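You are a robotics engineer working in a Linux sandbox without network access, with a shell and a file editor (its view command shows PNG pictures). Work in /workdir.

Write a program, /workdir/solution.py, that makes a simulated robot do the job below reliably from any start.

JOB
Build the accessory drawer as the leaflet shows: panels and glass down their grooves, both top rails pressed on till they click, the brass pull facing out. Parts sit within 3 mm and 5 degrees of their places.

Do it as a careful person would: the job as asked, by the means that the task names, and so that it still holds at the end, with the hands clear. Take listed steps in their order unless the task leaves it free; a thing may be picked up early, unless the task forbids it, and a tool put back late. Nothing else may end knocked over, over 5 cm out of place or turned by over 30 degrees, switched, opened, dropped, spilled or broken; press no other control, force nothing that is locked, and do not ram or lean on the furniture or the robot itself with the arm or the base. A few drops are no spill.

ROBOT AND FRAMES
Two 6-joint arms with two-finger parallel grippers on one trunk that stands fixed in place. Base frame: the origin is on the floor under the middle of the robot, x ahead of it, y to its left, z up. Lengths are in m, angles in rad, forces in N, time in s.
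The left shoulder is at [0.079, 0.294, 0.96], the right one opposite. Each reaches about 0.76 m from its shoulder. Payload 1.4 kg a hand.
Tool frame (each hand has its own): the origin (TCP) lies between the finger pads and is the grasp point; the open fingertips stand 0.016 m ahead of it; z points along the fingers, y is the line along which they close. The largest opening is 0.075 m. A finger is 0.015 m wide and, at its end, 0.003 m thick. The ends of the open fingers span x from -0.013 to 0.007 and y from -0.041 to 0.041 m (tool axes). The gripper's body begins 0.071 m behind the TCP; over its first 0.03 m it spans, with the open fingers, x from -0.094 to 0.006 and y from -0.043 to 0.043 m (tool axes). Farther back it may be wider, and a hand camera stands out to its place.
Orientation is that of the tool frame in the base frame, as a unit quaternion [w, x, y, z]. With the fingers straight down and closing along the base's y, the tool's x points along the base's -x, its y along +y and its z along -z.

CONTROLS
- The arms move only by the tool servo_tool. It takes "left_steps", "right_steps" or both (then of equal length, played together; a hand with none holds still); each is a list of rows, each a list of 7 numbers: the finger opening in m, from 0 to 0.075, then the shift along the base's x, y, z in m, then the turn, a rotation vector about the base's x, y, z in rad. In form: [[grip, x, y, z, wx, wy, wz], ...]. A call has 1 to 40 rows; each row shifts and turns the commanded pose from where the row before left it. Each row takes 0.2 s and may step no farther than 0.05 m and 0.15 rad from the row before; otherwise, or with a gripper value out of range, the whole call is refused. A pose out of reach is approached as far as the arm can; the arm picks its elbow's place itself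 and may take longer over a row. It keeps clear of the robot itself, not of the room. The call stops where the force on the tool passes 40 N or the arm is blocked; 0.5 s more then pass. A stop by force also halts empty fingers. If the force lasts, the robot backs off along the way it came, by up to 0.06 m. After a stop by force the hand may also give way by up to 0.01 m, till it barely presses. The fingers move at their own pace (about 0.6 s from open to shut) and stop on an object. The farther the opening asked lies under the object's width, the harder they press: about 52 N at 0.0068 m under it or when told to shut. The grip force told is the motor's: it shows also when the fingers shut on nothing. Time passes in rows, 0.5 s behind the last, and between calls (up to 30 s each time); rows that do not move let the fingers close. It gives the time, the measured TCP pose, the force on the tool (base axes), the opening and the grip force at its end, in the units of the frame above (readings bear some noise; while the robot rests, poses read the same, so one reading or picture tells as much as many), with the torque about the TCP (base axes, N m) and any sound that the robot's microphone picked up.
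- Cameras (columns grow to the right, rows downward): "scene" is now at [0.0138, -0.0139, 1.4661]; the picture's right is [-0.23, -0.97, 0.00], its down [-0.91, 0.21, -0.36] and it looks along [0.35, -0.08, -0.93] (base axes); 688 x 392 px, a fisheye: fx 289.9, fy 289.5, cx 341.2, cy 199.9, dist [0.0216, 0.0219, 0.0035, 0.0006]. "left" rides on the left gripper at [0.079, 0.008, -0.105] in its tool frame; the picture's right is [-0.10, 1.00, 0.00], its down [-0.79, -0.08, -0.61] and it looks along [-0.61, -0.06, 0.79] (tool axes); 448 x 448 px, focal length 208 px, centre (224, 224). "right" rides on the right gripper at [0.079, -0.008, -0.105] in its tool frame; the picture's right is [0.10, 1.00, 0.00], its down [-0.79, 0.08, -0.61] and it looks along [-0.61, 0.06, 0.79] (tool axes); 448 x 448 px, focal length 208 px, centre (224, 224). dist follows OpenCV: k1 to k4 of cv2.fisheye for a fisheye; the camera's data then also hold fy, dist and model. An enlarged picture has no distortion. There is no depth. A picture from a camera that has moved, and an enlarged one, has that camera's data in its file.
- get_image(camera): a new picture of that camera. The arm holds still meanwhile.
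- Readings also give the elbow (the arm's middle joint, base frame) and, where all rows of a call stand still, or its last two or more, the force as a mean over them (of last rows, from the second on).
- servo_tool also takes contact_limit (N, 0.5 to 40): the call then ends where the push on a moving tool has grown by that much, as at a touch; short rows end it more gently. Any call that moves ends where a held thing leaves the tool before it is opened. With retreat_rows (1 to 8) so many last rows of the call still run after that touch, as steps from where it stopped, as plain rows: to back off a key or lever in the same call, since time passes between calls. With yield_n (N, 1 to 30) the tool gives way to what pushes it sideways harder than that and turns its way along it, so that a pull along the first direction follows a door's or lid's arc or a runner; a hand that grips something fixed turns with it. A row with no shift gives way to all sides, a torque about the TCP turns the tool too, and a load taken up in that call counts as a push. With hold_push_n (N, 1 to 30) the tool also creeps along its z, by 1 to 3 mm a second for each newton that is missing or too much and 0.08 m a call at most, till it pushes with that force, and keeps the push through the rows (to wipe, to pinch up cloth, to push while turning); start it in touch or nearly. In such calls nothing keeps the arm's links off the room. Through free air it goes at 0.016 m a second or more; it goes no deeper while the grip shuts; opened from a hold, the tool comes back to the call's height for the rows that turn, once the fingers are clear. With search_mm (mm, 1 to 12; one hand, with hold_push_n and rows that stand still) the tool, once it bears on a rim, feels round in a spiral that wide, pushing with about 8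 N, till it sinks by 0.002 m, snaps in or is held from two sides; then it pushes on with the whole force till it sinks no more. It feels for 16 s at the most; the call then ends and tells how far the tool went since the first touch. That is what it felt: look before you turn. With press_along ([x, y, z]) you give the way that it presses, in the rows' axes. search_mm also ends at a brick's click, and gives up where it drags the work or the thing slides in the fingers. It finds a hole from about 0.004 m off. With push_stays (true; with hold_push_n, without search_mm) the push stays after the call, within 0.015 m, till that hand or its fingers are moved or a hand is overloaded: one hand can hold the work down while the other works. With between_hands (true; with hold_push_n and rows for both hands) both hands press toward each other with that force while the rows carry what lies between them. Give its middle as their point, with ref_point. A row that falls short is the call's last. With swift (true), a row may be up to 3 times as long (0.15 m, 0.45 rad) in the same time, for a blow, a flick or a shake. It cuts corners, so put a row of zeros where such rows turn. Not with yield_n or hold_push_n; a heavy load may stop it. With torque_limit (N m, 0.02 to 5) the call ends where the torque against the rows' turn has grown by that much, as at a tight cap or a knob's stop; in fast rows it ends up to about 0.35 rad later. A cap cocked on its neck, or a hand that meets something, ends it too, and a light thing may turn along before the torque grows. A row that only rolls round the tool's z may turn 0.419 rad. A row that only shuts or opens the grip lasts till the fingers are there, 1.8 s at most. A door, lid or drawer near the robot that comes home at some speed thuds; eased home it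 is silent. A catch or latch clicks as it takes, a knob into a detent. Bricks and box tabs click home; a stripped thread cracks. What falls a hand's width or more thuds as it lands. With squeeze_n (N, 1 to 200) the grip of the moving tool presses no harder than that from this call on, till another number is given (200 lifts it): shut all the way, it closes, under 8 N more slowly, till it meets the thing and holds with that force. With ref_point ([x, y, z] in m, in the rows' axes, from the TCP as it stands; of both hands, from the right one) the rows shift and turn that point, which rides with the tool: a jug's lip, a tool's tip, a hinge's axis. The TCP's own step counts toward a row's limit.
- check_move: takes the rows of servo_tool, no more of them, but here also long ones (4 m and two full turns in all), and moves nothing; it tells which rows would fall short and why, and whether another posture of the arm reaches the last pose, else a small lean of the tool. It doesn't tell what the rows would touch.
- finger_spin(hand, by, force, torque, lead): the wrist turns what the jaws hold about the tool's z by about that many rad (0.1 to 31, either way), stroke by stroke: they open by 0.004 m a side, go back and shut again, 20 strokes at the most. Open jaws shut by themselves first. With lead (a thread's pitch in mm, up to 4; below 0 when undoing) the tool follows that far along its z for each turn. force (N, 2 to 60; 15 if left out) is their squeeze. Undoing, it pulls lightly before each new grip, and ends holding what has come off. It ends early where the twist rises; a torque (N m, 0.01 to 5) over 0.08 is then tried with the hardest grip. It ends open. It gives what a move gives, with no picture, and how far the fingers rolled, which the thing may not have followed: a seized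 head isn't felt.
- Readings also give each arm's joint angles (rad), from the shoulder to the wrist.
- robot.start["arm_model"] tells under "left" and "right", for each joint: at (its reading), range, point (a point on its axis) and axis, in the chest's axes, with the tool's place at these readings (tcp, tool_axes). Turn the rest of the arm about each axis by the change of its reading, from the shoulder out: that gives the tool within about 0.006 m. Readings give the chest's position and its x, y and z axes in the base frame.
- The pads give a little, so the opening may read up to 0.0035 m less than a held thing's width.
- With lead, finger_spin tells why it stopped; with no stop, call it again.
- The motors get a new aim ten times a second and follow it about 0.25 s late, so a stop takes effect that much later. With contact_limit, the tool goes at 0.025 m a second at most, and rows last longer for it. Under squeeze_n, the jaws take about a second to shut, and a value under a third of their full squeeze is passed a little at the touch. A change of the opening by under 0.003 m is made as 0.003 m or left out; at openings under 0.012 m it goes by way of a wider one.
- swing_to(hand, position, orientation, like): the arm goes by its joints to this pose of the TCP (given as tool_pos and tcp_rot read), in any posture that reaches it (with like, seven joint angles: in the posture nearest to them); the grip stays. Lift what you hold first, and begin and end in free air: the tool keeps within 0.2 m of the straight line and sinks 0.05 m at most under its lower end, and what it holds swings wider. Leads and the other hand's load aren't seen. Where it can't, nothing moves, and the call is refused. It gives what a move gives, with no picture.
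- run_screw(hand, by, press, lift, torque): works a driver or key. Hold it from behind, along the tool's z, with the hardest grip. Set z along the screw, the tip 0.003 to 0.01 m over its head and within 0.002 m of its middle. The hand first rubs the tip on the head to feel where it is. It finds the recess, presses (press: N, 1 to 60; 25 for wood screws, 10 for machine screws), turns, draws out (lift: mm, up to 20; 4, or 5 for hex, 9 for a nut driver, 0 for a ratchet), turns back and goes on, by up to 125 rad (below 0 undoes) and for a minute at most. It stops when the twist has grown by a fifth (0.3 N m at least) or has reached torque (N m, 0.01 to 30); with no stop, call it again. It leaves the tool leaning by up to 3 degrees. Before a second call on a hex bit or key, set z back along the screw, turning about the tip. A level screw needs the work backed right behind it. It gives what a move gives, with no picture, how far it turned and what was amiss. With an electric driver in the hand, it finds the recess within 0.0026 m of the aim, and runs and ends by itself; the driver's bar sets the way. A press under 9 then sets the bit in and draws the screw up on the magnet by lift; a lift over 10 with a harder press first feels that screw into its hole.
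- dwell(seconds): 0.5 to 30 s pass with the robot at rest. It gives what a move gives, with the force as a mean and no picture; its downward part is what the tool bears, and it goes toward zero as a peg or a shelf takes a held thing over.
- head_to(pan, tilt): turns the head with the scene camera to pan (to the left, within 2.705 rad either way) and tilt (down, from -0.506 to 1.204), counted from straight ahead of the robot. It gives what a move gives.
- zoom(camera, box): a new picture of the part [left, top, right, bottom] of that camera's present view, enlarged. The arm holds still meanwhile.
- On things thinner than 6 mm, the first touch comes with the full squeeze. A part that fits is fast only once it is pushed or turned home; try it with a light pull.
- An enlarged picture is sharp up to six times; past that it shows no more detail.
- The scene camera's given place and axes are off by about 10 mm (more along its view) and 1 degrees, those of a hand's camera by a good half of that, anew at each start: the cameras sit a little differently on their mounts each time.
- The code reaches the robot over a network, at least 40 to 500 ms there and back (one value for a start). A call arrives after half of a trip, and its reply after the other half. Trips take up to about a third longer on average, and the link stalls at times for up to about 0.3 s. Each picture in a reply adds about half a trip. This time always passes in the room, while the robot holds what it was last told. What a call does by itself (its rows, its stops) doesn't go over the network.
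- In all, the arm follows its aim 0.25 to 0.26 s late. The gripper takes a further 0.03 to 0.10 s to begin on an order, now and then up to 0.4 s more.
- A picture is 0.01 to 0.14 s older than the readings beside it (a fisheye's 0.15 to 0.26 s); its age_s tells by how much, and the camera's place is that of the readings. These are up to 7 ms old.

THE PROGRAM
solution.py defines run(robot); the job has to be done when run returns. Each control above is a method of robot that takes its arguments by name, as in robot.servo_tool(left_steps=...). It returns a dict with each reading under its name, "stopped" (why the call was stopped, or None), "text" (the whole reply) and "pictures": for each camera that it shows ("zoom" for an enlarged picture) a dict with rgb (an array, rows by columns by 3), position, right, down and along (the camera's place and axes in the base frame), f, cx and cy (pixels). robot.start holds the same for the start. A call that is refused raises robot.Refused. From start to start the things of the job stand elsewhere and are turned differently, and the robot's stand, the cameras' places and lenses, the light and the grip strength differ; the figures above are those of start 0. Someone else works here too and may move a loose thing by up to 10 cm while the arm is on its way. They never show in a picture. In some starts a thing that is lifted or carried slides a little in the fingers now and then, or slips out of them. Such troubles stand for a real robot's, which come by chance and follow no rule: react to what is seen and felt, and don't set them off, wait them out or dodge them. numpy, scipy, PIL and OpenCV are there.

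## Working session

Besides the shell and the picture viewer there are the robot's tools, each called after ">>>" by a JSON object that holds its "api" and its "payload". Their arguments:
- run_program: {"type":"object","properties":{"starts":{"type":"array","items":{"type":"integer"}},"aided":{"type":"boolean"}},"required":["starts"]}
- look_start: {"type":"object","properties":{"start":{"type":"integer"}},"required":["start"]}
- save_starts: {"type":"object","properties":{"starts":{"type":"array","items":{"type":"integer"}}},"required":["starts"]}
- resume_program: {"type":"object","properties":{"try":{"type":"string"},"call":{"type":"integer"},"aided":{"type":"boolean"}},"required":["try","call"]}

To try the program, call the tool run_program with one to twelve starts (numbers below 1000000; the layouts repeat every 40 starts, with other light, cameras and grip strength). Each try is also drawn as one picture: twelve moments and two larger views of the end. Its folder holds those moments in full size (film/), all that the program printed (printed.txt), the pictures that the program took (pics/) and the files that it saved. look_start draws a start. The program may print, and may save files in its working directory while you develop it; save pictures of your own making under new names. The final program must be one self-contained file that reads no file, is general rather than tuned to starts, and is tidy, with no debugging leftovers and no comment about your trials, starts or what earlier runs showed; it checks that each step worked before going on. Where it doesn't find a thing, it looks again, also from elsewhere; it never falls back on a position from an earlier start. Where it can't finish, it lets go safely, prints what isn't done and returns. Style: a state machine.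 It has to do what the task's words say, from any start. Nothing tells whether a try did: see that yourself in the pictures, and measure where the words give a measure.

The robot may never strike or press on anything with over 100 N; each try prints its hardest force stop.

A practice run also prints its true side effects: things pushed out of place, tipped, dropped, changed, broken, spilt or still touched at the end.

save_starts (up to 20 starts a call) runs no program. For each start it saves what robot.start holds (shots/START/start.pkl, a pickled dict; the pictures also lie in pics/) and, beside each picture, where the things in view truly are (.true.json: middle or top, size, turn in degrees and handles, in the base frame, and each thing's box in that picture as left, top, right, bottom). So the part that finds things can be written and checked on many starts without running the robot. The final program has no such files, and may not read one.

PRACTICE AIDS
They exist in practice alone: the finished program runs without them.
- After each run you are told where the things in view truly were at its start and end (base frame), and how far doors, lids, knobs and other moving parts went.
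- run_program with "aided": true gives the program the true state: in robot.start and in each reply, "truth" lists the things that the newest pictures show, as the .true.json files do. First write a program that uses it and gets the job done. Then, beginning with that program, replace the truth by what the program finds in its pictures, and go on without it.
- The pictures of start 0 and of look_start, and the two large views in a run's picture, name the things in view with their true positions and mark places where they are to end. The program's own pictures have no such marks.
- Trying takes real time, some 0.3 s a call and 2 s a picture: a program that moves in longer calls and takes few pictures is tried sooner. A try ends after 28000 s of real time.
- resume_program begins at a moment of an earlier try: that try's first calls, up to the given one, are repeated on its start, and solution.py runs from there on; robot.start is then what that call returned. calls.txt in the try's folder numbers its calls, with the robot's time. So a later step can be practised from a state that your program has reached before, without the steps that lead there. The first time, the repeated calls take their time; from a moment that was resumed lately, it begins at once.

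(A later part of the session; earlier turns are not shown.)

>>> {"api": "run_program", "payload": {"starts": [400,401,402,403,404,405,406,407,408,409]}}

```text
start 400: the program ran to its end; ended at 1004 s after 698 calls; force stops 0; side effects: none; picture: runs/052_start400/film.png
truly, at the start (base frame, m): drawer floor middle [0.565, 0.002, 0.796], turned -85.0 degrees; side panel middle [0.561, 0.221, 0.784], turned -91.0 degrees; side panel middle [0.562, 0.286, 0.784], turned -91.0 degrees; back panel middle [0.526, -0.273, 0.784], turned -1.0 degrees; glass pane middle [0.526, -0.208, 0.784], turned -1.0 degrees; brass pull middle [0.368, 0.165, 0.756], turned 153.0 degrees; top rail middle [0.587, 0.441, 0.754], turned -157.0 degrees; top rail middle [0.532, -0.431, 0.754], turned 68.0 degrees; grey work board middle [0.529, 0.007, 0.752], turned -91.0 degrees
truly, at the end (base frame, m): drawer floor middle [0.475, 0.002, 0.796], turned -114.0 degrees; side panel middle [0.531, 0.13, 0.8], turned -114.0 degrees; side panel middle [0.419, -0.125, 0.8], turned -114.0 degrees; back panel middle [0.566, -0.037, 0.8], turned 66.0 degrees; glass pane middle [0.384, 0.042, 0.8], turned 66.0 degrees; brass pull middle [0.377, 0.045, 0.824], turned -114.0 degrees; top rail middle [0.531, 0.129, 0.842], turned -114.0 degrees; top rail middle [0.418, -0.125, 0.842], turned 66.0 degrees
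descend: the fingers do not get round the first side panel
descend: the fingers do not get round the first side panel
The drawer is built.

start 401: the program ran to its end; ended at 1420 s after 790 calls; force stops 0; side effects: none; picture: runs/052_start401/film.png
truly, at the start (base frame, m): drawer floor middle [0.478, -0.057, 0.796], turned -87.0 degrees; side panel middle [0.458, 0.181, 0.784], turned -89.0 degrees; side panel middle [0.457, 0.246, 0.784], turned -89.0 degrees; back panel middle [0.437, -0.315, 0.784], turned 1.0 degrees; glass pane middle [0.436, -0.25, 0.784], turned 1.0 degrees; brass pull middle [0.256, -0.067, 0.755], turned -118.0 degrees; top rail middle [0.424, 0.38, 0.757], turned 125.0 degrees; top rail middle [0.444, -0.435, 0.759], turned 61.0 degrees; grey work board middle [0.432, -0.035, 0.752], turned -89.0 degrees
truly, at the end (base frame, m): drawer floor middle [0.448, -0.032, 0.796], turned -98.0 degrees; side panel middle [0.427, -0.169, 0.8], turned -99.0 degrees; side panel middle [0.468, 0.105, 0.8], turned -98.0 degrees; back panel middle [0.546, -0.045, 0.8], turned 82.0 degrees; glass pane middle [0.35, -0.018, 0.8], turned 82.0 degrees; brass pull middle [0.244, 0.03, 0.748], turned 83.0 degrees; top rail middle [0.468, 0.106, 0.842], turned 82.0 degrees; top rail middle [0.428, -0.17, 0.842], turned 82.0 degrees
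grasp: the fingers did not shut squarely on the brass pull
lay_down: the left arm was stopped: stopped in row 7 (left hand): the held thing left the tool; the commanded pose is now the measured one
check: the brass pull or its place is not where it should be
descend: the fingers do not get round the brass pull
plan: no hand can bring the brass pull to its place
plan: no hand can bring the brass pull to its place
Not done: brass pull.

start 402: the program ran to its end; ended at 670 s after 465 calls; force stops 0; side effects: none; picture: runs/052_start402/film.png
truly, at the start (base frame, m): drawer floor middle [0.423, -0.042, 0.796], turned -91.0 degrees; side panel middle [0.458, 0.172, 0.784], turned -91.0 degrees; side panel middle [0.46, 0.237, 0.784], turned -91.0 degrees; back panel middle [0.416, -0.322, 0.784], turned -1.0 degrees; glass pane middle [0.418, -0.257, 0.784], turned -1.0 degrees; brass pull middle [0.32, 0.222, 0.756], turned -78.0 degrees; top rail middle [0.44, 0.322, 0.762], turned 76.0 degrees; top rail middle [0.446, -0.467, 0.756], turned -121.0 degrees; grey work board middle [0.423, -0.042, 0.752], turned -91.0 degrees
truly, at the end (base frame, m): drawer floor middle [0.377, -0.038, 0.796], turned -121.0 degrees; side panel middle [0.305, -0.158, 0.8], turned -121.0 degrees; side panel middle [0.448, 0.08, 0.8], turned -121.0 degrees; back panel middle [0.462, -0.089, 0.8], turned 59.0 degrees; glass pane middle [0.291, 0.012, 0.8], turned 59.0 degrees; brass pull middle [0.285, 0.015, 0.824], turned -121.0 degrees; top rail middle [0.448, 0.081, 0.842], turned 59.0 degrees; top rail middle [0.305, -0.158, 0.842], turned -121.0 degrees
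The drawer is built.

start 403: the program ran to its end; ended at 878 s after 493 calls; force stops 0; side effects: none; picture: runs/052_start403/film.png
truly, at the start (base frame, m): drawer floor middle [0.425, -0.141, 0.796], turned -91.0 degrees; side panel middle [0.457, 0.074, 0.784], turned -91.0 degrees; side panel middle [0.458, 0.139, 0.784], turned -91.0 degrees; back panel middle [0.422, -0.421, 0.784], turned -1.0 degrees; glass pane middle [0.423, -0.356, 0.784], turned -1.0 degrees; brass pull middle [0.269, -0.2, 0.756], turned -47.0 degrees; top rail middle [0.426, 0.286, 0.756], turned 124.0 degrees; top rail middle [0.386, -0.567, 0.754], turned 62.0 degrees; grey work board middle [0.425, -0.141, 0.752], turned -91.0 degrees
truly, at the end (base frame, m): drawer floor middle [0.424, -0.138, 0.796], turned -48.0 degrees; side panel middle [0.518, -0.242, 0.8], turned -48.0 degrees; side panel middle [0.333, -0.034, 0.8], turned -48.0 degrees; back panel middle [0.499, -0.073, 0.8], turned -48.0 degrees; glass pane middle [0.349, -0.204, 0.8], turned -48.0 degrees; brass pull middle [0.344, -0.208, 0.824], turned -48.0 degrees; top rail middle [0.332, -0.035, 0.842], turned 132.0 degrees; top rail middle [0.517, -0.242, 0.842], turned 132.0 degrees
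The drawer is built.

start 404: the program ran to its end; ended at 765 s after 499 calls; force stops 0; side effects: none; picture: runs/052_start404/film.png
truly, at the start (base frame, m): drawer floor middle [0.389, -0.028, 0.796], turned -179.0 degrees; side panel middle [0.397, 0.141, 0.784], turned -89.0 degrees; side panel middle [0.396, 0.206, 0.784], turned -89.0 degrees; back panel middle [0.371, -0.354, 0.784], turned 1.0 degrees; glass pane middle [0.371, -0.289, 0.784], turned 1.0 degrees; brass pull middle [0.246, 0.305, 0.756], turned 25.0 degrees; top rail middle [0.414, 0.359, 0.754], turned -112.0 degrees; top rail middle [0.337, -0.415, 0.762], turned -89.0 degrees; grey work board middle [0.369, -0.074, 0.752], turned -89.0 degrees; white lounge t-shirt middle [0.688, -0.132, 0.784], its own corners (two of the hem, then the upper outer ends) [[0.782, -0.124, 0.743], [0.678, -0.15, 0.742], [0.769, -0.003, 0.752], [0.757, -0.192, 0.741]], the middle of its top edge [0.578, -0.1, 0.745], 12% lying open; olive lounge shorts middle [0.699, 0.185, 0.77], its own corners (two of the hem, then the upper outer ends) [[0.748, 0.176, 0.741], [0.744, 0.287, 0.741], [0.627, 0.31, 0.744], [0.602, 0.168, 0.743]], the middle of its top edge [0.676, 0.266, 0.741], 19% lying open
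truly, at the end (base frame, m): drawer floor middle [0.362, -0.079, 0.796], turned -155.0 degrees; side panel middle [0.236, -0.138, 0.8], turned -155.0 degrees; side panel middle [0.488, -0.021, 0.8], turned -155.0 degrees; back panel middle [0.403, -0.168, 0.8], turned 25.0 degrees; glass pane middle [0.321, 0.012, 0.8], turned 25.0 degrees; brass pull middle [0.318, 0.018, 0.824], turned -155.0 degrees; top rail middle [0.488, -0.02, 0.842], turned -155.0 degrees; top rail middle [0.236, -0.138, 0.842], turned -155.0 degrees
The drawer is built.

start 405: the program ran to its end; ended at 806 s after 474 calls; force stops 0; side effects: none; picture: runs/052_start405/film.png
truly, at the start (base frame, m): drawer floor middle [0.429, -0.092, 0.796], turned -91.0 degrees; side panel middle [0.463, 0.123, 0.784], turned -91.0 degrees; side panel middle [0.463, 0.188, 0.784], turned -91.0 degrees; back panel middle [0.425, -0.372, 0.784], turned -1.0 degrees; glass pane middle [0.426, -0.307, 0.784], turned -1.0 degrees; brass pull middle [0.274, 0.118, 0.758], turned -154.0 degrees; top rail middle [0.459, 0.319, 0.758], turned 35.0 degrees; top rail middle [0.454, -0.451, 0.762], turned -105.0 degrees; grey work board middle [0.429, -0.092, 0.752], turned -91.0 degrees
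truly, at the end (base frame, m): drawer floor middle [0.405, -0.091, 0.796], turned -127.0 degrees; side panel middle [0.322, -0.203, 0.8], turned -127.0 degrees; side panel middle [0.488, 0.019, 0.8], turned -127.0 degrees; back panel middle [0.485, -0.15, 0.8], turned 53.0 degrees; glass pane middle [0.325, -0.031, 0.8], turned 53.0 degrees; brass pull middle [0.32, -0.028, 0.824], turned -127.0 degrees; top rail middle [0.488, 0.02, 0.842], turned 53.0 degrees; top rail middle [0.322, -0.203, 0.842], turned -126.0 degrees
The drawer is built.

start 406: the program ran to its end; ended at 776 s after 509 calls; force stops 0; side effects: none; picture: runs/052_start406/film.png
truly, at the start (base frame, m): drawer floor middle [0.54, -0.123, 0.796], turned -90.0 degrees; side panel middle [0.57, 0.092, 0.784], turned -90.0 degrees; side panel middle [0.569, 0.157, 0.784], turned -90.0 degrees; back panel middle [0.54, -0.403, 0.784], turned 0.0 degrees; glass pane middle [0.54, -0.338, 0.784], turned 0.0 degrees; brass pull middle [0.51, 0.288, 0.756], turned -113.0 degrees; top rail middle [0.539, 0.232, 0.762], turned -90.0 degrees; top rail middle [0.493, -0.452, 0.76], turned -95.0 degrees; grey work board middle [0.54, -0.123, 0.752], turned -90.0 degrees
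truly, at the end (base frame, m): drawer floor middle [0.493, -0.118, 0.796], turned -120.0 degrees; side panel middle [0.424, -0.239, 0.8], turned -120.0 degrees; side panel middle [0.563, 0.001, 0.8], turned -120.0 degrees; back panel middle [0.58, -0.167, 0.8], turned 60.0 degrees; glass pane middle [0.407, -0.069, 0.8], turned 60.0 degrees; brass pull middle [0.401, -0.066, 0.824], turned -120.0 degrees; top rail middle [0.563, 0.002, 0.842], turned -120.0 degrees; top rail middle [0.424, -0.239, 0.842], turned -120.0 degrees
The drawer is built.

start 407: the program ran to its end; ended at 885 s after 501 calls; force stops 0; side effects: none; picture: runs/052_start407/film.png
truly, at the start (base frame, m): drawer floor middle [0.455, -0.059, 0.796], turned -179.0 degrees; side panel middle [0.469, 0.13, 0.784], turned -90.0 degrees; side panel middle [0.468, 0.195, 0.784], turned -90.0 degrees; back panel middle [0.442, -0.365, 0.784], turned 0.0 degrees; glass pane middle [0.441, -0.3, 0.784], turned 0.0 degrees; brass pull middle [0.288, 0.243, 0.756], turned -69.0 degrees; top rail middle [0.438, 0.27, 0.762], turned -90.0 degrees; top rail middle [0.401, -0.491, 0.758], turned 47.0 degrees; grey work board middle [0.44, -0.085, 0.752], turned -90.0 degrees
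truly, at the end (base frame, m): drawer floor middle [0.387, -0.086, 0.796], turned -137.0 degrees; side panel middle [0.286, -0.181, 0.8], turned -137.0 degrees; side panel middle [0.489, 0.009, 0.8], turned -137.0 degrees; back panel middle [0.456, -0.157, 0.8], turned 43.0 degrees; glass pane middle [0.319, -0.014, 0.8], turned 43.0 degrees; brass pull middle [0.314, -0.008, 0.824], turned -137.0 degrees; top rail middle [0.488, 0.01, 0.842], turned -137.0 degrees; top rail middle [0.286, -0.181, 0.842], turned 43.0 degrees
The drawer is built.

start 408: the program ran to its end; ended at 696 s after 488 calls; force stops 0; side effects: none; picture: runs/052_start408/film.png
truly, at the start (base frame, m): drawer floor middle [0.395, -0.02, 0.796], turned 17.0 degrees; side panel middle [0.415, 0.176, 0.784], turned -90.0 degrees; side panel middle [0.414, 0.241, 0.784], turned -90.0 degrees; back panel middle [0.389, -0.319, 0.784], turned 0.0 degrees; glass pane middle [0.389, -0.254, 0.784], turned 0.0 degrees; brass pull middle [0.251, 0.167, 0.756], turned -168.0 degrees; top rail middle [0.397, 0.392, 0.755], turned -131.0 degrees; top rail middle [0.39, -0.472, 0.755], turned -156.0 degrees; grey work board middle [0.387, -0.039, 0.752], turned -90.0 degrees; white lounge t-shirt middle [0.688, -0.133, 0.784], its own corners (two of the hem, then the upper outer ends) [[0.782, -0.125, 0.743], [0.678, -0.151, 0.742], [0.769, -0.004, 0.752], [0.757, -0.192, 0.741]], the middle of its top edge [0.578, -0.101, 0.745], 12% lying open
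truly, at the end (base frame, m): drawer floor middle [0.395, -0.02, 0.796], turned 17.0 degrees; side panel middle [0.529, 0.019, 0.8], turned -163.0 degrees; side panel middle [0.262, -0.061, 0.8], turned -163.0 degrees; back panel middle [0.367, 0.075, 0.8], turned 17.0 degrees; glass pane middle [0.425, -0.115, 0.8], turned 17.0 degrees; brass pull middle [0.427, -0.122, 0.824], turned 17.0 degrees; top rail middle [0.528, 0.02, 0.842], turned -163.0 degrees; top rail middle [0.263, -0.061, 0.842], turned 17.0 degrees
descend: the brass pull has moved
The drawer is built.

start 409: the program ran to its end; ended at 1215 s after 801 calls; force stops 0; side effects: none; picture: runs/052_start409/film.png
truly, at the start (base frame, m): drawer floor middle [0.41, -0.123, 0.796], turned 79.0 degrees; side panel middle [0.419, 0.111, 0.784], turned -90.0 degrees; side panel middle [0.419, 0.176, 0.784], turned -90.0 degrees; back panel middle [0.384, -0.383, 0.784], turned 0.0 degrees; glass pane middle [0.385, -0.318, 0.784], turned 0.0 degrees; brass pull middle [0.232, 0.098, 0.756], turned 18.0 degrees; top rail middle [0.404, 0.339, 0.755], turned 38.0 degrees; top rail middle [0.371, -0.514, 0.754], turned -176.0 degrees; grey work board middle [0.387, -0.103, 0.752], turned -90.0 degrees; olive lounge shorts middle [0.699, 0.135, 0.77], its own corners (two of the hem, then the upper outer ends) [[0.748, 0.126, 0.741], [0.744, 0.237, 0.741], [0.627, 0.26, 0.744], [0.602, 0.118, 0.743]], the middle of its top edge [0.676, 0.216, 0.741], 19% lying open
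truly, at the end (base frame, m): drawer floor middle [0.41, -0.123, 0.796], turned 80.0 degrees; side panel middle [0.386, -0.259, 0.8], turned -100.0 degrees; side panel middle [0.436, 0.014, 0.8], turned -100.0 degrees; back panel middle [0.313, -0.104, 0.8], turned 80.0 degrees; glass pane middle [0.565, -0.167, 0.75], turned 73.0 degrees; brass pull middle [0.255, 0.248, 0.756], turned 90.0 degrees; top rail middle [0.404, 0.339, 0.755], turned 38.0 degrees; top rail middle [0.371, -0.514, 0.754], turned -176.0 degrees
carry: the right arm was stopped: stopped in row 22 (right hand): the held thing left the tool; the commanded pose is now the measured one
grasp: the fingers did not shut squarely on the glass pane
search: the glass pane is not to be seen
search: the glass pane is not to be seen
search: the glass pane is not to be seen
search: the glass pane is not to be seen
search: the glass pane is not to be seen
search: the glass pane is not to be seen
Not done: glass pane, first top rail, second top rail, brass pull.
```

```bash
cd /workdir && ls && ls runs | tail -20 && wc -l src/*.py && cat dev/fpics.py
```

```text
dev
pics
runs
shots
solution.py
src
start0
051_start178
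051_start179
051_start184
051_start188
051_start189
051_start193
051_start194
051_start195
051_start196
051_start315
052_start400
052_start401
052_start402
052_start403
052_start404
052_start405
052_start406
052_start407
052_start408
052_start409
   353 src/a_geom.py
   399 src/b_vision.py
   201 src/c_arm.py
   584 src/d_world.py
   129 src/e_move.py
   454 src/f_plan.py
   374 src/g_job.py
  2494 total
# pictures of a run without log, by call number: fpics.py run cols size calls...
exec(open('/workdir/dev/tools.py').read())
d=sys.argv[1]
calls=[int(l.split()[0]) for l in open(d+'/calls.txt') if l.split()[-1] in ('zoom','get_image')]
fs=sorted((f for f in os.listdir(d+'/pics') if f.endswith('png') and not f.startswith('000')),key=lambda f:int(f.split('_')[0]))
print(len(calls),len(fs)); F=dict(zip(calls[::-1],fs[::-1]))
mont([label(cv2.imread(d+'/pics/'+F[int(n)]),n+' '+F[int(n)]) for n in sys.argv[4:]],int(sys.argv[2]),int(sys.argv[3]))
```

```bash
cd /workdir && cat src/g_job.py
```

```text
# ---------------------------------------------------------------- the state machine

class Job:
    """Each state is a method that returns the next state, or None at the end."""
    STEADY = spread(0.4, 0.8)
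    ARRIVED = spread(0.8, 3)
    PATIENCE = 8

    def __init__(self, robot):
        self.robot = robot
        self.world = World(robot)
        self.mover = Mover(self.world)
        self.planner = Planner(self.world)
        self.task = self.watcher = self.offset = self.allowance = None
        self.troubles = self.misses = 0
        self.head_angles = cycle([(0, 1.06), (-0.15, 1.0), (0.1, 1.1)])

    def run(self):
        state = self.wake
        while state is not None:
            try:
                state = state()
            except (Trouble, self.robot.Refused) as trouble:
                print('%s: %s' % (state.__name__, trouble))
                self.troubles += 1
                state = self.recover if self.troubles < 2 * self.PATIENCE else None
        left = [part.name for part in self.world.to_do]
        print('Not done: %s.' % ', '.join(left) if left else 'The drawer is built.')

    # looking and deciding

    def wake(self):
        """Calibrate the hands' cameras, if need be against other backgrounds."""
        for arm in self.world.arms:
            for roll in (0, 0.8, -0.8, 1.4, 0):
                calibrated = self.world.calibrate_hand(arm)
                if calibrated:
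                    break
                self.mover.travel_to(arm, arm.rest_angles + [0, 0, 0, 0, 0, roll])
            if not calibrated:
                print('The fingers of the %s hand do not show clearly to its camera.' % arm.name)
            self.mover.park(arm)
        return self.survey

    def survey(self):
        for pan, tilt in islice(self.head_angles, 3):
            self.world.update(self.robot.head_to(pan=pan, tilt=tilt))
            if self.world.survey() and (self.world.parts[0].done or self.world.tell_front()):
                return self.look_round
        print('The work board and the drawer floor were not found.')
        return None

    def look_round(self):
        self.mover.park_both(self.watcher or self.world.arms[0])
        self.task = None
        if self.troubles >= self.PATIENCE or not self.world.to_do:
            return None
        if not self.world.refresh():
            self.troubles += 1
            return self.survey
        return self.plan if self.world.to_do[0].found else self.search

    def search(self):
        """Look over the table with the hands' cameras for a part that the head does not see."""
        world, part = self.world, self.world.to_do[0]
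        for arm in world.arms:
            for y, heading in ((0.5, 30), (0.25, 0), (0.0, -30)):
                turn = tool_turn(arm.side * heading * DEG + 0.5 * np.sin(2 * self.troubles), -10 * DEG)
                self.mover.travel(arm, pose(turn, (0.47, arm.side * y, BOARD_TOP + 0.17)))
                views = world.hand_views(arm)
                world.observe(views, world.marks())
                if world.find_part(part, views, arm):
                    return self.plan
            self.mover.park(arm)
        raise Trouble('the %s is not to be seen' % part.name)

    def plan(self):
        self.task, part = self.planner.next_transfer(), self.world.to_do[0]
        if self.task is None:
            part.failures.append(Transfer(part, None, self.planner.grasps[part], 0))
            raise Trouble('no hand can bring the %s to its place' % part.name)
        return self.approach

    # taking hold

    def approach(self):
        task, arm, thing = self.task, self.task.arm, self.task.thing
        if not task.giver:
            self.mover.park(self.world.other(arm))
        arm.grip = task.opening
        self.mover.travel(arm, task.over_thing(thing.DEPTH + 0.04))
        shows = self.world.glance(arm, thing, thing.guided_doubt()) if task.resumed else self.world.examine(arm, thing)
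        if shows < 0.45:
            raise Trouble('the %s is not where it was seen' % thing.name)
        if task.giver or near(task.origin, thing.world, 4 if thing.fallen else 8 + 4 * min(self.troubles, 2), 12):
            self.mover.straight(arm, task.over_thing(thing.DEPTH + 0.04))
            return self.straddle if task.opening == WIDEST else self.descend
        self.troubles += 0.5
        return self.plan

    def descend(self):
        task, arm, thing = self.task, self.task.arm, self.task.thing
        for height in (thing.DEPTH + 0.012, 0.001, 0, 0):
            self.mover.straight(arm, task.over_thing(height))
            if self.world.glance(arm, thing, thing.doubt / 16) < 0.35 and height > thing.DEPTH:
                raise Trouble('the %s has moved' % thing.name)
            if near(task.over_thing(0), arm.hand.world, 3, (1 if height else 2.5) + 120 * thing.DEPTH):
                return self.grasp
        if not near(task.over_thing(0), arm.hand.world, 5, 6.5):
            raise Trouble('the fingers do not get round the %s' % thing.name)
        self.mover.relax(arm)
        return self.grasp

    def straddle(self):
        """Bring the fingers down over a lying panel, which they barely span."""
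        task, arm, panel = self.task, self.task.arm, self.task.thing
        lined_up, tips = False, np.array([[0, 0, 0.016]])
        clear = (abs(apply(task.take, tips)[0, 1]) + panel.shape.half[1] + 0.007) / abs(task.take[1, 2])
        for _ in range(12):
            self.mover.straight(arm, task.over_thing(-2.5 * MM if lined_up else clear), 0.04)
            if self.world.glance(arm, panel, panel.doubt / 16) < 0.35:
                raise Trouble('the %s has moved' % panel.name)
            offset = inv(task.over_thing(0)) @ arm.hand.world
            _, aside, deeper = (apply(offset, tips) - tips)[0]
            if deeper > -0.7 * MM and abs(aside) < 2.5 * MM:
                return self.grasp
            if lined_up and abs(aside) > 2 * MM:
                self.mover.relax(arm)
            lined_up = abs(aside) < (2 if lined_up else 0.8) * MM and offset[1, 1] > np.cos(3 * DEG)
        raise Trouble('the fingers do not get round the %s' % panel.name)

    def push(self):
        task = self.task
        self.mover.straight(task.arm, task.over_goal(0) @ inv(task.origin) @ task.thing.world @ task.hold, 0.03)
        task.thing.local = task.over_goal(0)
        return self.release

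    def grasp(self):
        task, arm, thing = self.task, self.task.arm, self.task.thing
        if isinstance(task, Push):
            return self.push
        self.mover.set_grip(arm, 0)
        if not task.gripped:
            raise Trouble('the fingers did not shut squarely on the %s' % thing.name)
        if thing is self.world.drawer:
            return self.drag
        slip = to_twist(inv(arm.hand.world) @ task.over_thing(0)) * [0, 1, 0, 1, 0, 1]
        thing.parent, thing.local, arm.load = arm.hand, from_twist(slip) @ inv(task.hold), thing
        if task.giver:
            task.giver.arm.load = None
            self.mover.let_go(task.giver.arm, task.giver.opening, along_fingers=True)
            self.mover.park(task.giver.arm)
        return self.watch if task.resumed else self.lift

    def offer(self):
        """Hold the part out to the other hand, which is to take it with a better grasp."""
        arm, part = self.task.arm, self.task.thing
        if part.overturned:
            part.local, part.overturned = part.local @ HALF_ROLL, False
        for tool, task in islice(self.planner.handovers(self.task), 6 * self.task.setbacks, 60, 2):
            if self.mover.can_travel(arm, tool):
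                self.mover.travel(arm, tool)
                self.mover.straight(arm, tool)
                self.check_load()
                self.task = task
                return self.approach
        raise Trouble('the %s cannot be handed over' % part.name)

    def drag(self):
        """Slide the drawer along its path, correcting each step by where it has got to."""
        world, arm, drawer = self.world, self.task.arm, self.world.drawer
        for step, frame in enumerate(world.board.world @ np.r_[self.task.goal[1:], self.task.goal[-1:]]):
            before = arm.hand.world
            self.mover.straight(arm, frame @ inv(drawer.world) @ before, 0.04)
            turn = yaw_of(arm.hand.world @ inv(before))
            drawer.local = flat_pose(*arm.hand.world[:2, 3], turn) @ inv(flat_pose(*before[:2, 3], 0)) @ drawer.local
            lost = step % 2 and world.best_pose(drawer, [drawer.local], drawer.DOUBT, [world.close_view(drawer.box)]) < 0.45
            if lost or not near(arm.aim, arm.tool, 25, 70):
                raise Trouble('the drawer does not follow the hand')
        return self.release

    def check_load(self):
        part_shows, marks_show = self.world.see_load(self.task.arm)
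        if not self.task.gripped or part_shows < 0.3:
            raise Trouble('the %s does not show in the hand' % self.task.thing.name)
        if marks_show < 0.45:
            raise Trouble('the drawer is not where it was seen')

    def lift(self):
        self.mover.lift_clear(self.task.arm)
        self.check_load()
        self.mover.draw_in(self.task.arm)
        return self.carry

    # setting down

    def move_over_goal(self, height, aside=(0, 0)):
        self.mover.straight(self.task.arm, self.task.over_goal(height) @ shift(*aside) @ inv(self.task.thing.local), 0.04)

    def measure(self, doubt=None):
        """Find how far the part's ends are from the goal."""
        task, part = self.task, self.task.thing
        if self.world.compare(task, self.watcher, doubt) < 0.55:
            self.world.locate(self.watcher)
            if self.world.compare(task, self.watcher, self.ARRIVED) < 0.45:
                raise Trouble('the %s or its place is not where it should be' % part.name)
        self.offset = part.offset_from(task.over_goal(0))

    def carry(self):
        task = self.task
        if not task.base:
            return self.offer
        self.mover.travel(task.arm, task.over_goal(task.entry + 0.032) @ inv(task.thing.local))
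        self.check_load()
        return self.watch if task.entry else self.lay_down

    def lay_down(self):
        for height in (0.008, 0.0):
            self.move_over_goal(height)
        return self.release

    def watch(self):
        """Bring the free hand's camera to where it sees the part go in."""
        self.watcher, free = self.task.arm, self.world.other(self.task.arm)
        free.grip = WIDEST
        for tool in self.planner.lookouts(self.task):
            if self.mover.can_travel(free, tool):
                self.watcher = free
                self.task.lookouts.append(tool)
                self.mover.travel(free, tool)
                self.world.locate(free)
                break
        self.misses = 0
        self.allowance = np.zeros(2)
        return self.tell_way_round if isinstance(self.task.thing, Pull) else self.align

    def tell_way_round(self):
        task, part = self.task, self.task.thing
        self.measure(self.ARRIVED)
        believed = part.local
        self.world.confirm(part, [task.arm, self.watcher])
        if near(believed, part.local, 90, 10):
            return self.align
        task.origin = task.origin @ HALF_TURN
        self.troubles += 1
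        return self.put_back

    def align(self):
        task, part = self.task, self.task.thing
        for attempt in range(12):
            doubt = self.STEADY if attempt else self.ARRIVED
            self.measure(None if task.entered else doubt)
            gaps = self.offset[:, 2] - task.entry
            if task.entered:
                return self.lower
            roll = to_twist(inv(task.over_goal(0)) @ part.world)[0]
            sideways = abs(self.offset[:, :2] - self.allowance) / part.PLAY
            error = max(sideways.max(), np.ptp(gaps) / (1.5 * MM), abs(roll) / DEG)
            if error < 1 + attempt / 8 and gaps.max() < 0.008:
                return self.enter
            self.move_over_goal(task.entry + (0.0045 if error < 4 else 0.009), self.allowance)
        raise Trouble('the %s cannot be held over its place' % part.name)

    def enter(self):
        """Go down into the guides; after a miss, allow for the way in which the part strayed."""
        task = self.task
        for _ in range(3):
            self.mover.rise(task.arm, task.entry - task.thing.MOUTH - 0.005 - self.offset[:, 2].mean(), 0.03)
            self.measure(2 * self.STEADY)
            if task.entered:
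                return self.lower
            if self.offset[:, 2].max() > task.entry - 0.0012:
                break
        self.misses += 1
        if self.misses > 4:
            raise Trouble('the %s does not go in' % task.thing.name)
        self.allowance = (self.allowance - 0.7 * self.offset[:, :2].mean(0)).clip(-1.5 * MM, 1.5 * MM)
        self.mover.relax(task.arm)
        self.mover.rise(task.arm, task.entry + 0.008 - self.offset[:, 2].min())
        return self.align

    def lower(self):
        clicks = self.task.thing.CLICKS
        for enough in (0.0012, 0.0012, 0.0018):
            if self.offset[:, 2].max() < (0.003 if clicks else enough):
                break
            self.mover.rise(self.task.arm, -self.offset[:, 2].mean() - 0.004, 0.04)
            self.measure()
        if not self.task.entered:
            raise Trouble('the %s has left its guides' % self.task.thing.name)
        return self.press if clicks else self.release

    def press(self):
        """Press harder and harder until it clicks, or until the arm can do no more."""
        with suppress(Trouble):
            for force in range(10, 31, 4):
                if not self.world.clicks:
                    self.mover.press(self.task.arm, force)
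        self.mover.relax(self.task.arm)
        return self.release

    def release(self):
        self.mover.let_go(self.task.arm, self.task.opening)
        if self.task.base is self.world.drawer:
            return self.check
        self.troubles += 0.5
        return self.look_round

    def check(self):
        """A part that is right down is held in place by its guides; a rail that got there without a click is upside down."""
        part = self.task.thing
        part.local = self.task.over_goal(self.offset[:, 2].min())
        self.measure()
        if not self.task.entered or abs(self.offset[:, 2]).max() > part.FLUSH:
            raise Trouble('the %s does not sit in its place' % part.name)
        if isinstance(part, Pull) and not self.world.confirm(part, [self.task.arm, self.watcher]):
            raise Trouble('the %s sits askew or the wrong way round' % part.name)
        if part.CLICKS and not self.world.clicks:
            part.overturned = self.offset[:, 2].mean() < 0.7 * MM
            raise Trouble('the %s has not clicked home' % part.name)
        part.parent, part.local, part.done = self.world.drawer, self.task.goal, True
        self.troubles = self.world.clicks = 0
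        return self.look_round

    # when something went wrong

    def recover(self):
        task = self.task
        if task and task.giver and task.giver.arm.load:
            self.task = task.giver
            self.mover.let_go(task.arm, task.opening, along_fingers=True)
            return self.recover
        if task and task.arm.load and not self.world.clicks:
            task.setbacks += 1
            self.mover.set_grip(task.arm, 0)
            if task.arm.opening > task.width / 4 and task.setbacks < 7:
                return {5: self.put_back if task.can_turn_back else self.put_down, 6: self.put_down}.get(task.setbacks, self.regain)
        if task and task not in task.thing.failures:
            task.thing.failures.append(task)
        if task and (task.arm.load or not task.arm.parked):
            opening = max(task.opening, task.arm.opening + 0.01 * (task.arm.grip == 0))
            self.mover.let_go(task.arm, opening, task.along_fingers and not task.arm.load)
        return self.look_round

    def regain(self):
        """With the part still in the hand: get clear, look again, and go on or take it back."""
        task, arm = self.task, self.task.arm
        self.mover.relax(arm)
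        if clearance(arm.load.hull, self.world.obstacles(arm.hand)) < 0.015:
            self.mover.lift_clear(arm)
        self.mover.park(self.world.other(arm))
        self.world.follow_drawer(self.world.overview())
        self.check_load()
        if task.can_turn_back and (task.setbacks > 2 or np.isinf(arm.strain(task.over_goal(task.entry) @ inv(arm.load.local)))):
            task.turn_back(self.world.board)
        return self.carry

    def put_back(self):
        """Set the part down where it came from."""
        task = self.task
        task.turn_back(self.world.board)
        self.mover.park(self.world.other(task.arm))
        self.mover.travel(task.arm, task.over_goal(0.04) @ inv(task.thing.local))
        return self.lay_down

    def put_down(self):
        """With no way back, lower the part onto whatever is under it."""
        arm = self.task.arm
        self.mover.rise(arm, -self.world.fall(apply(arm.hand.world, arm.laden_hull), arm.hand), 0.04)
        return self.release


def run(robot):
    Job(robot).run()
```

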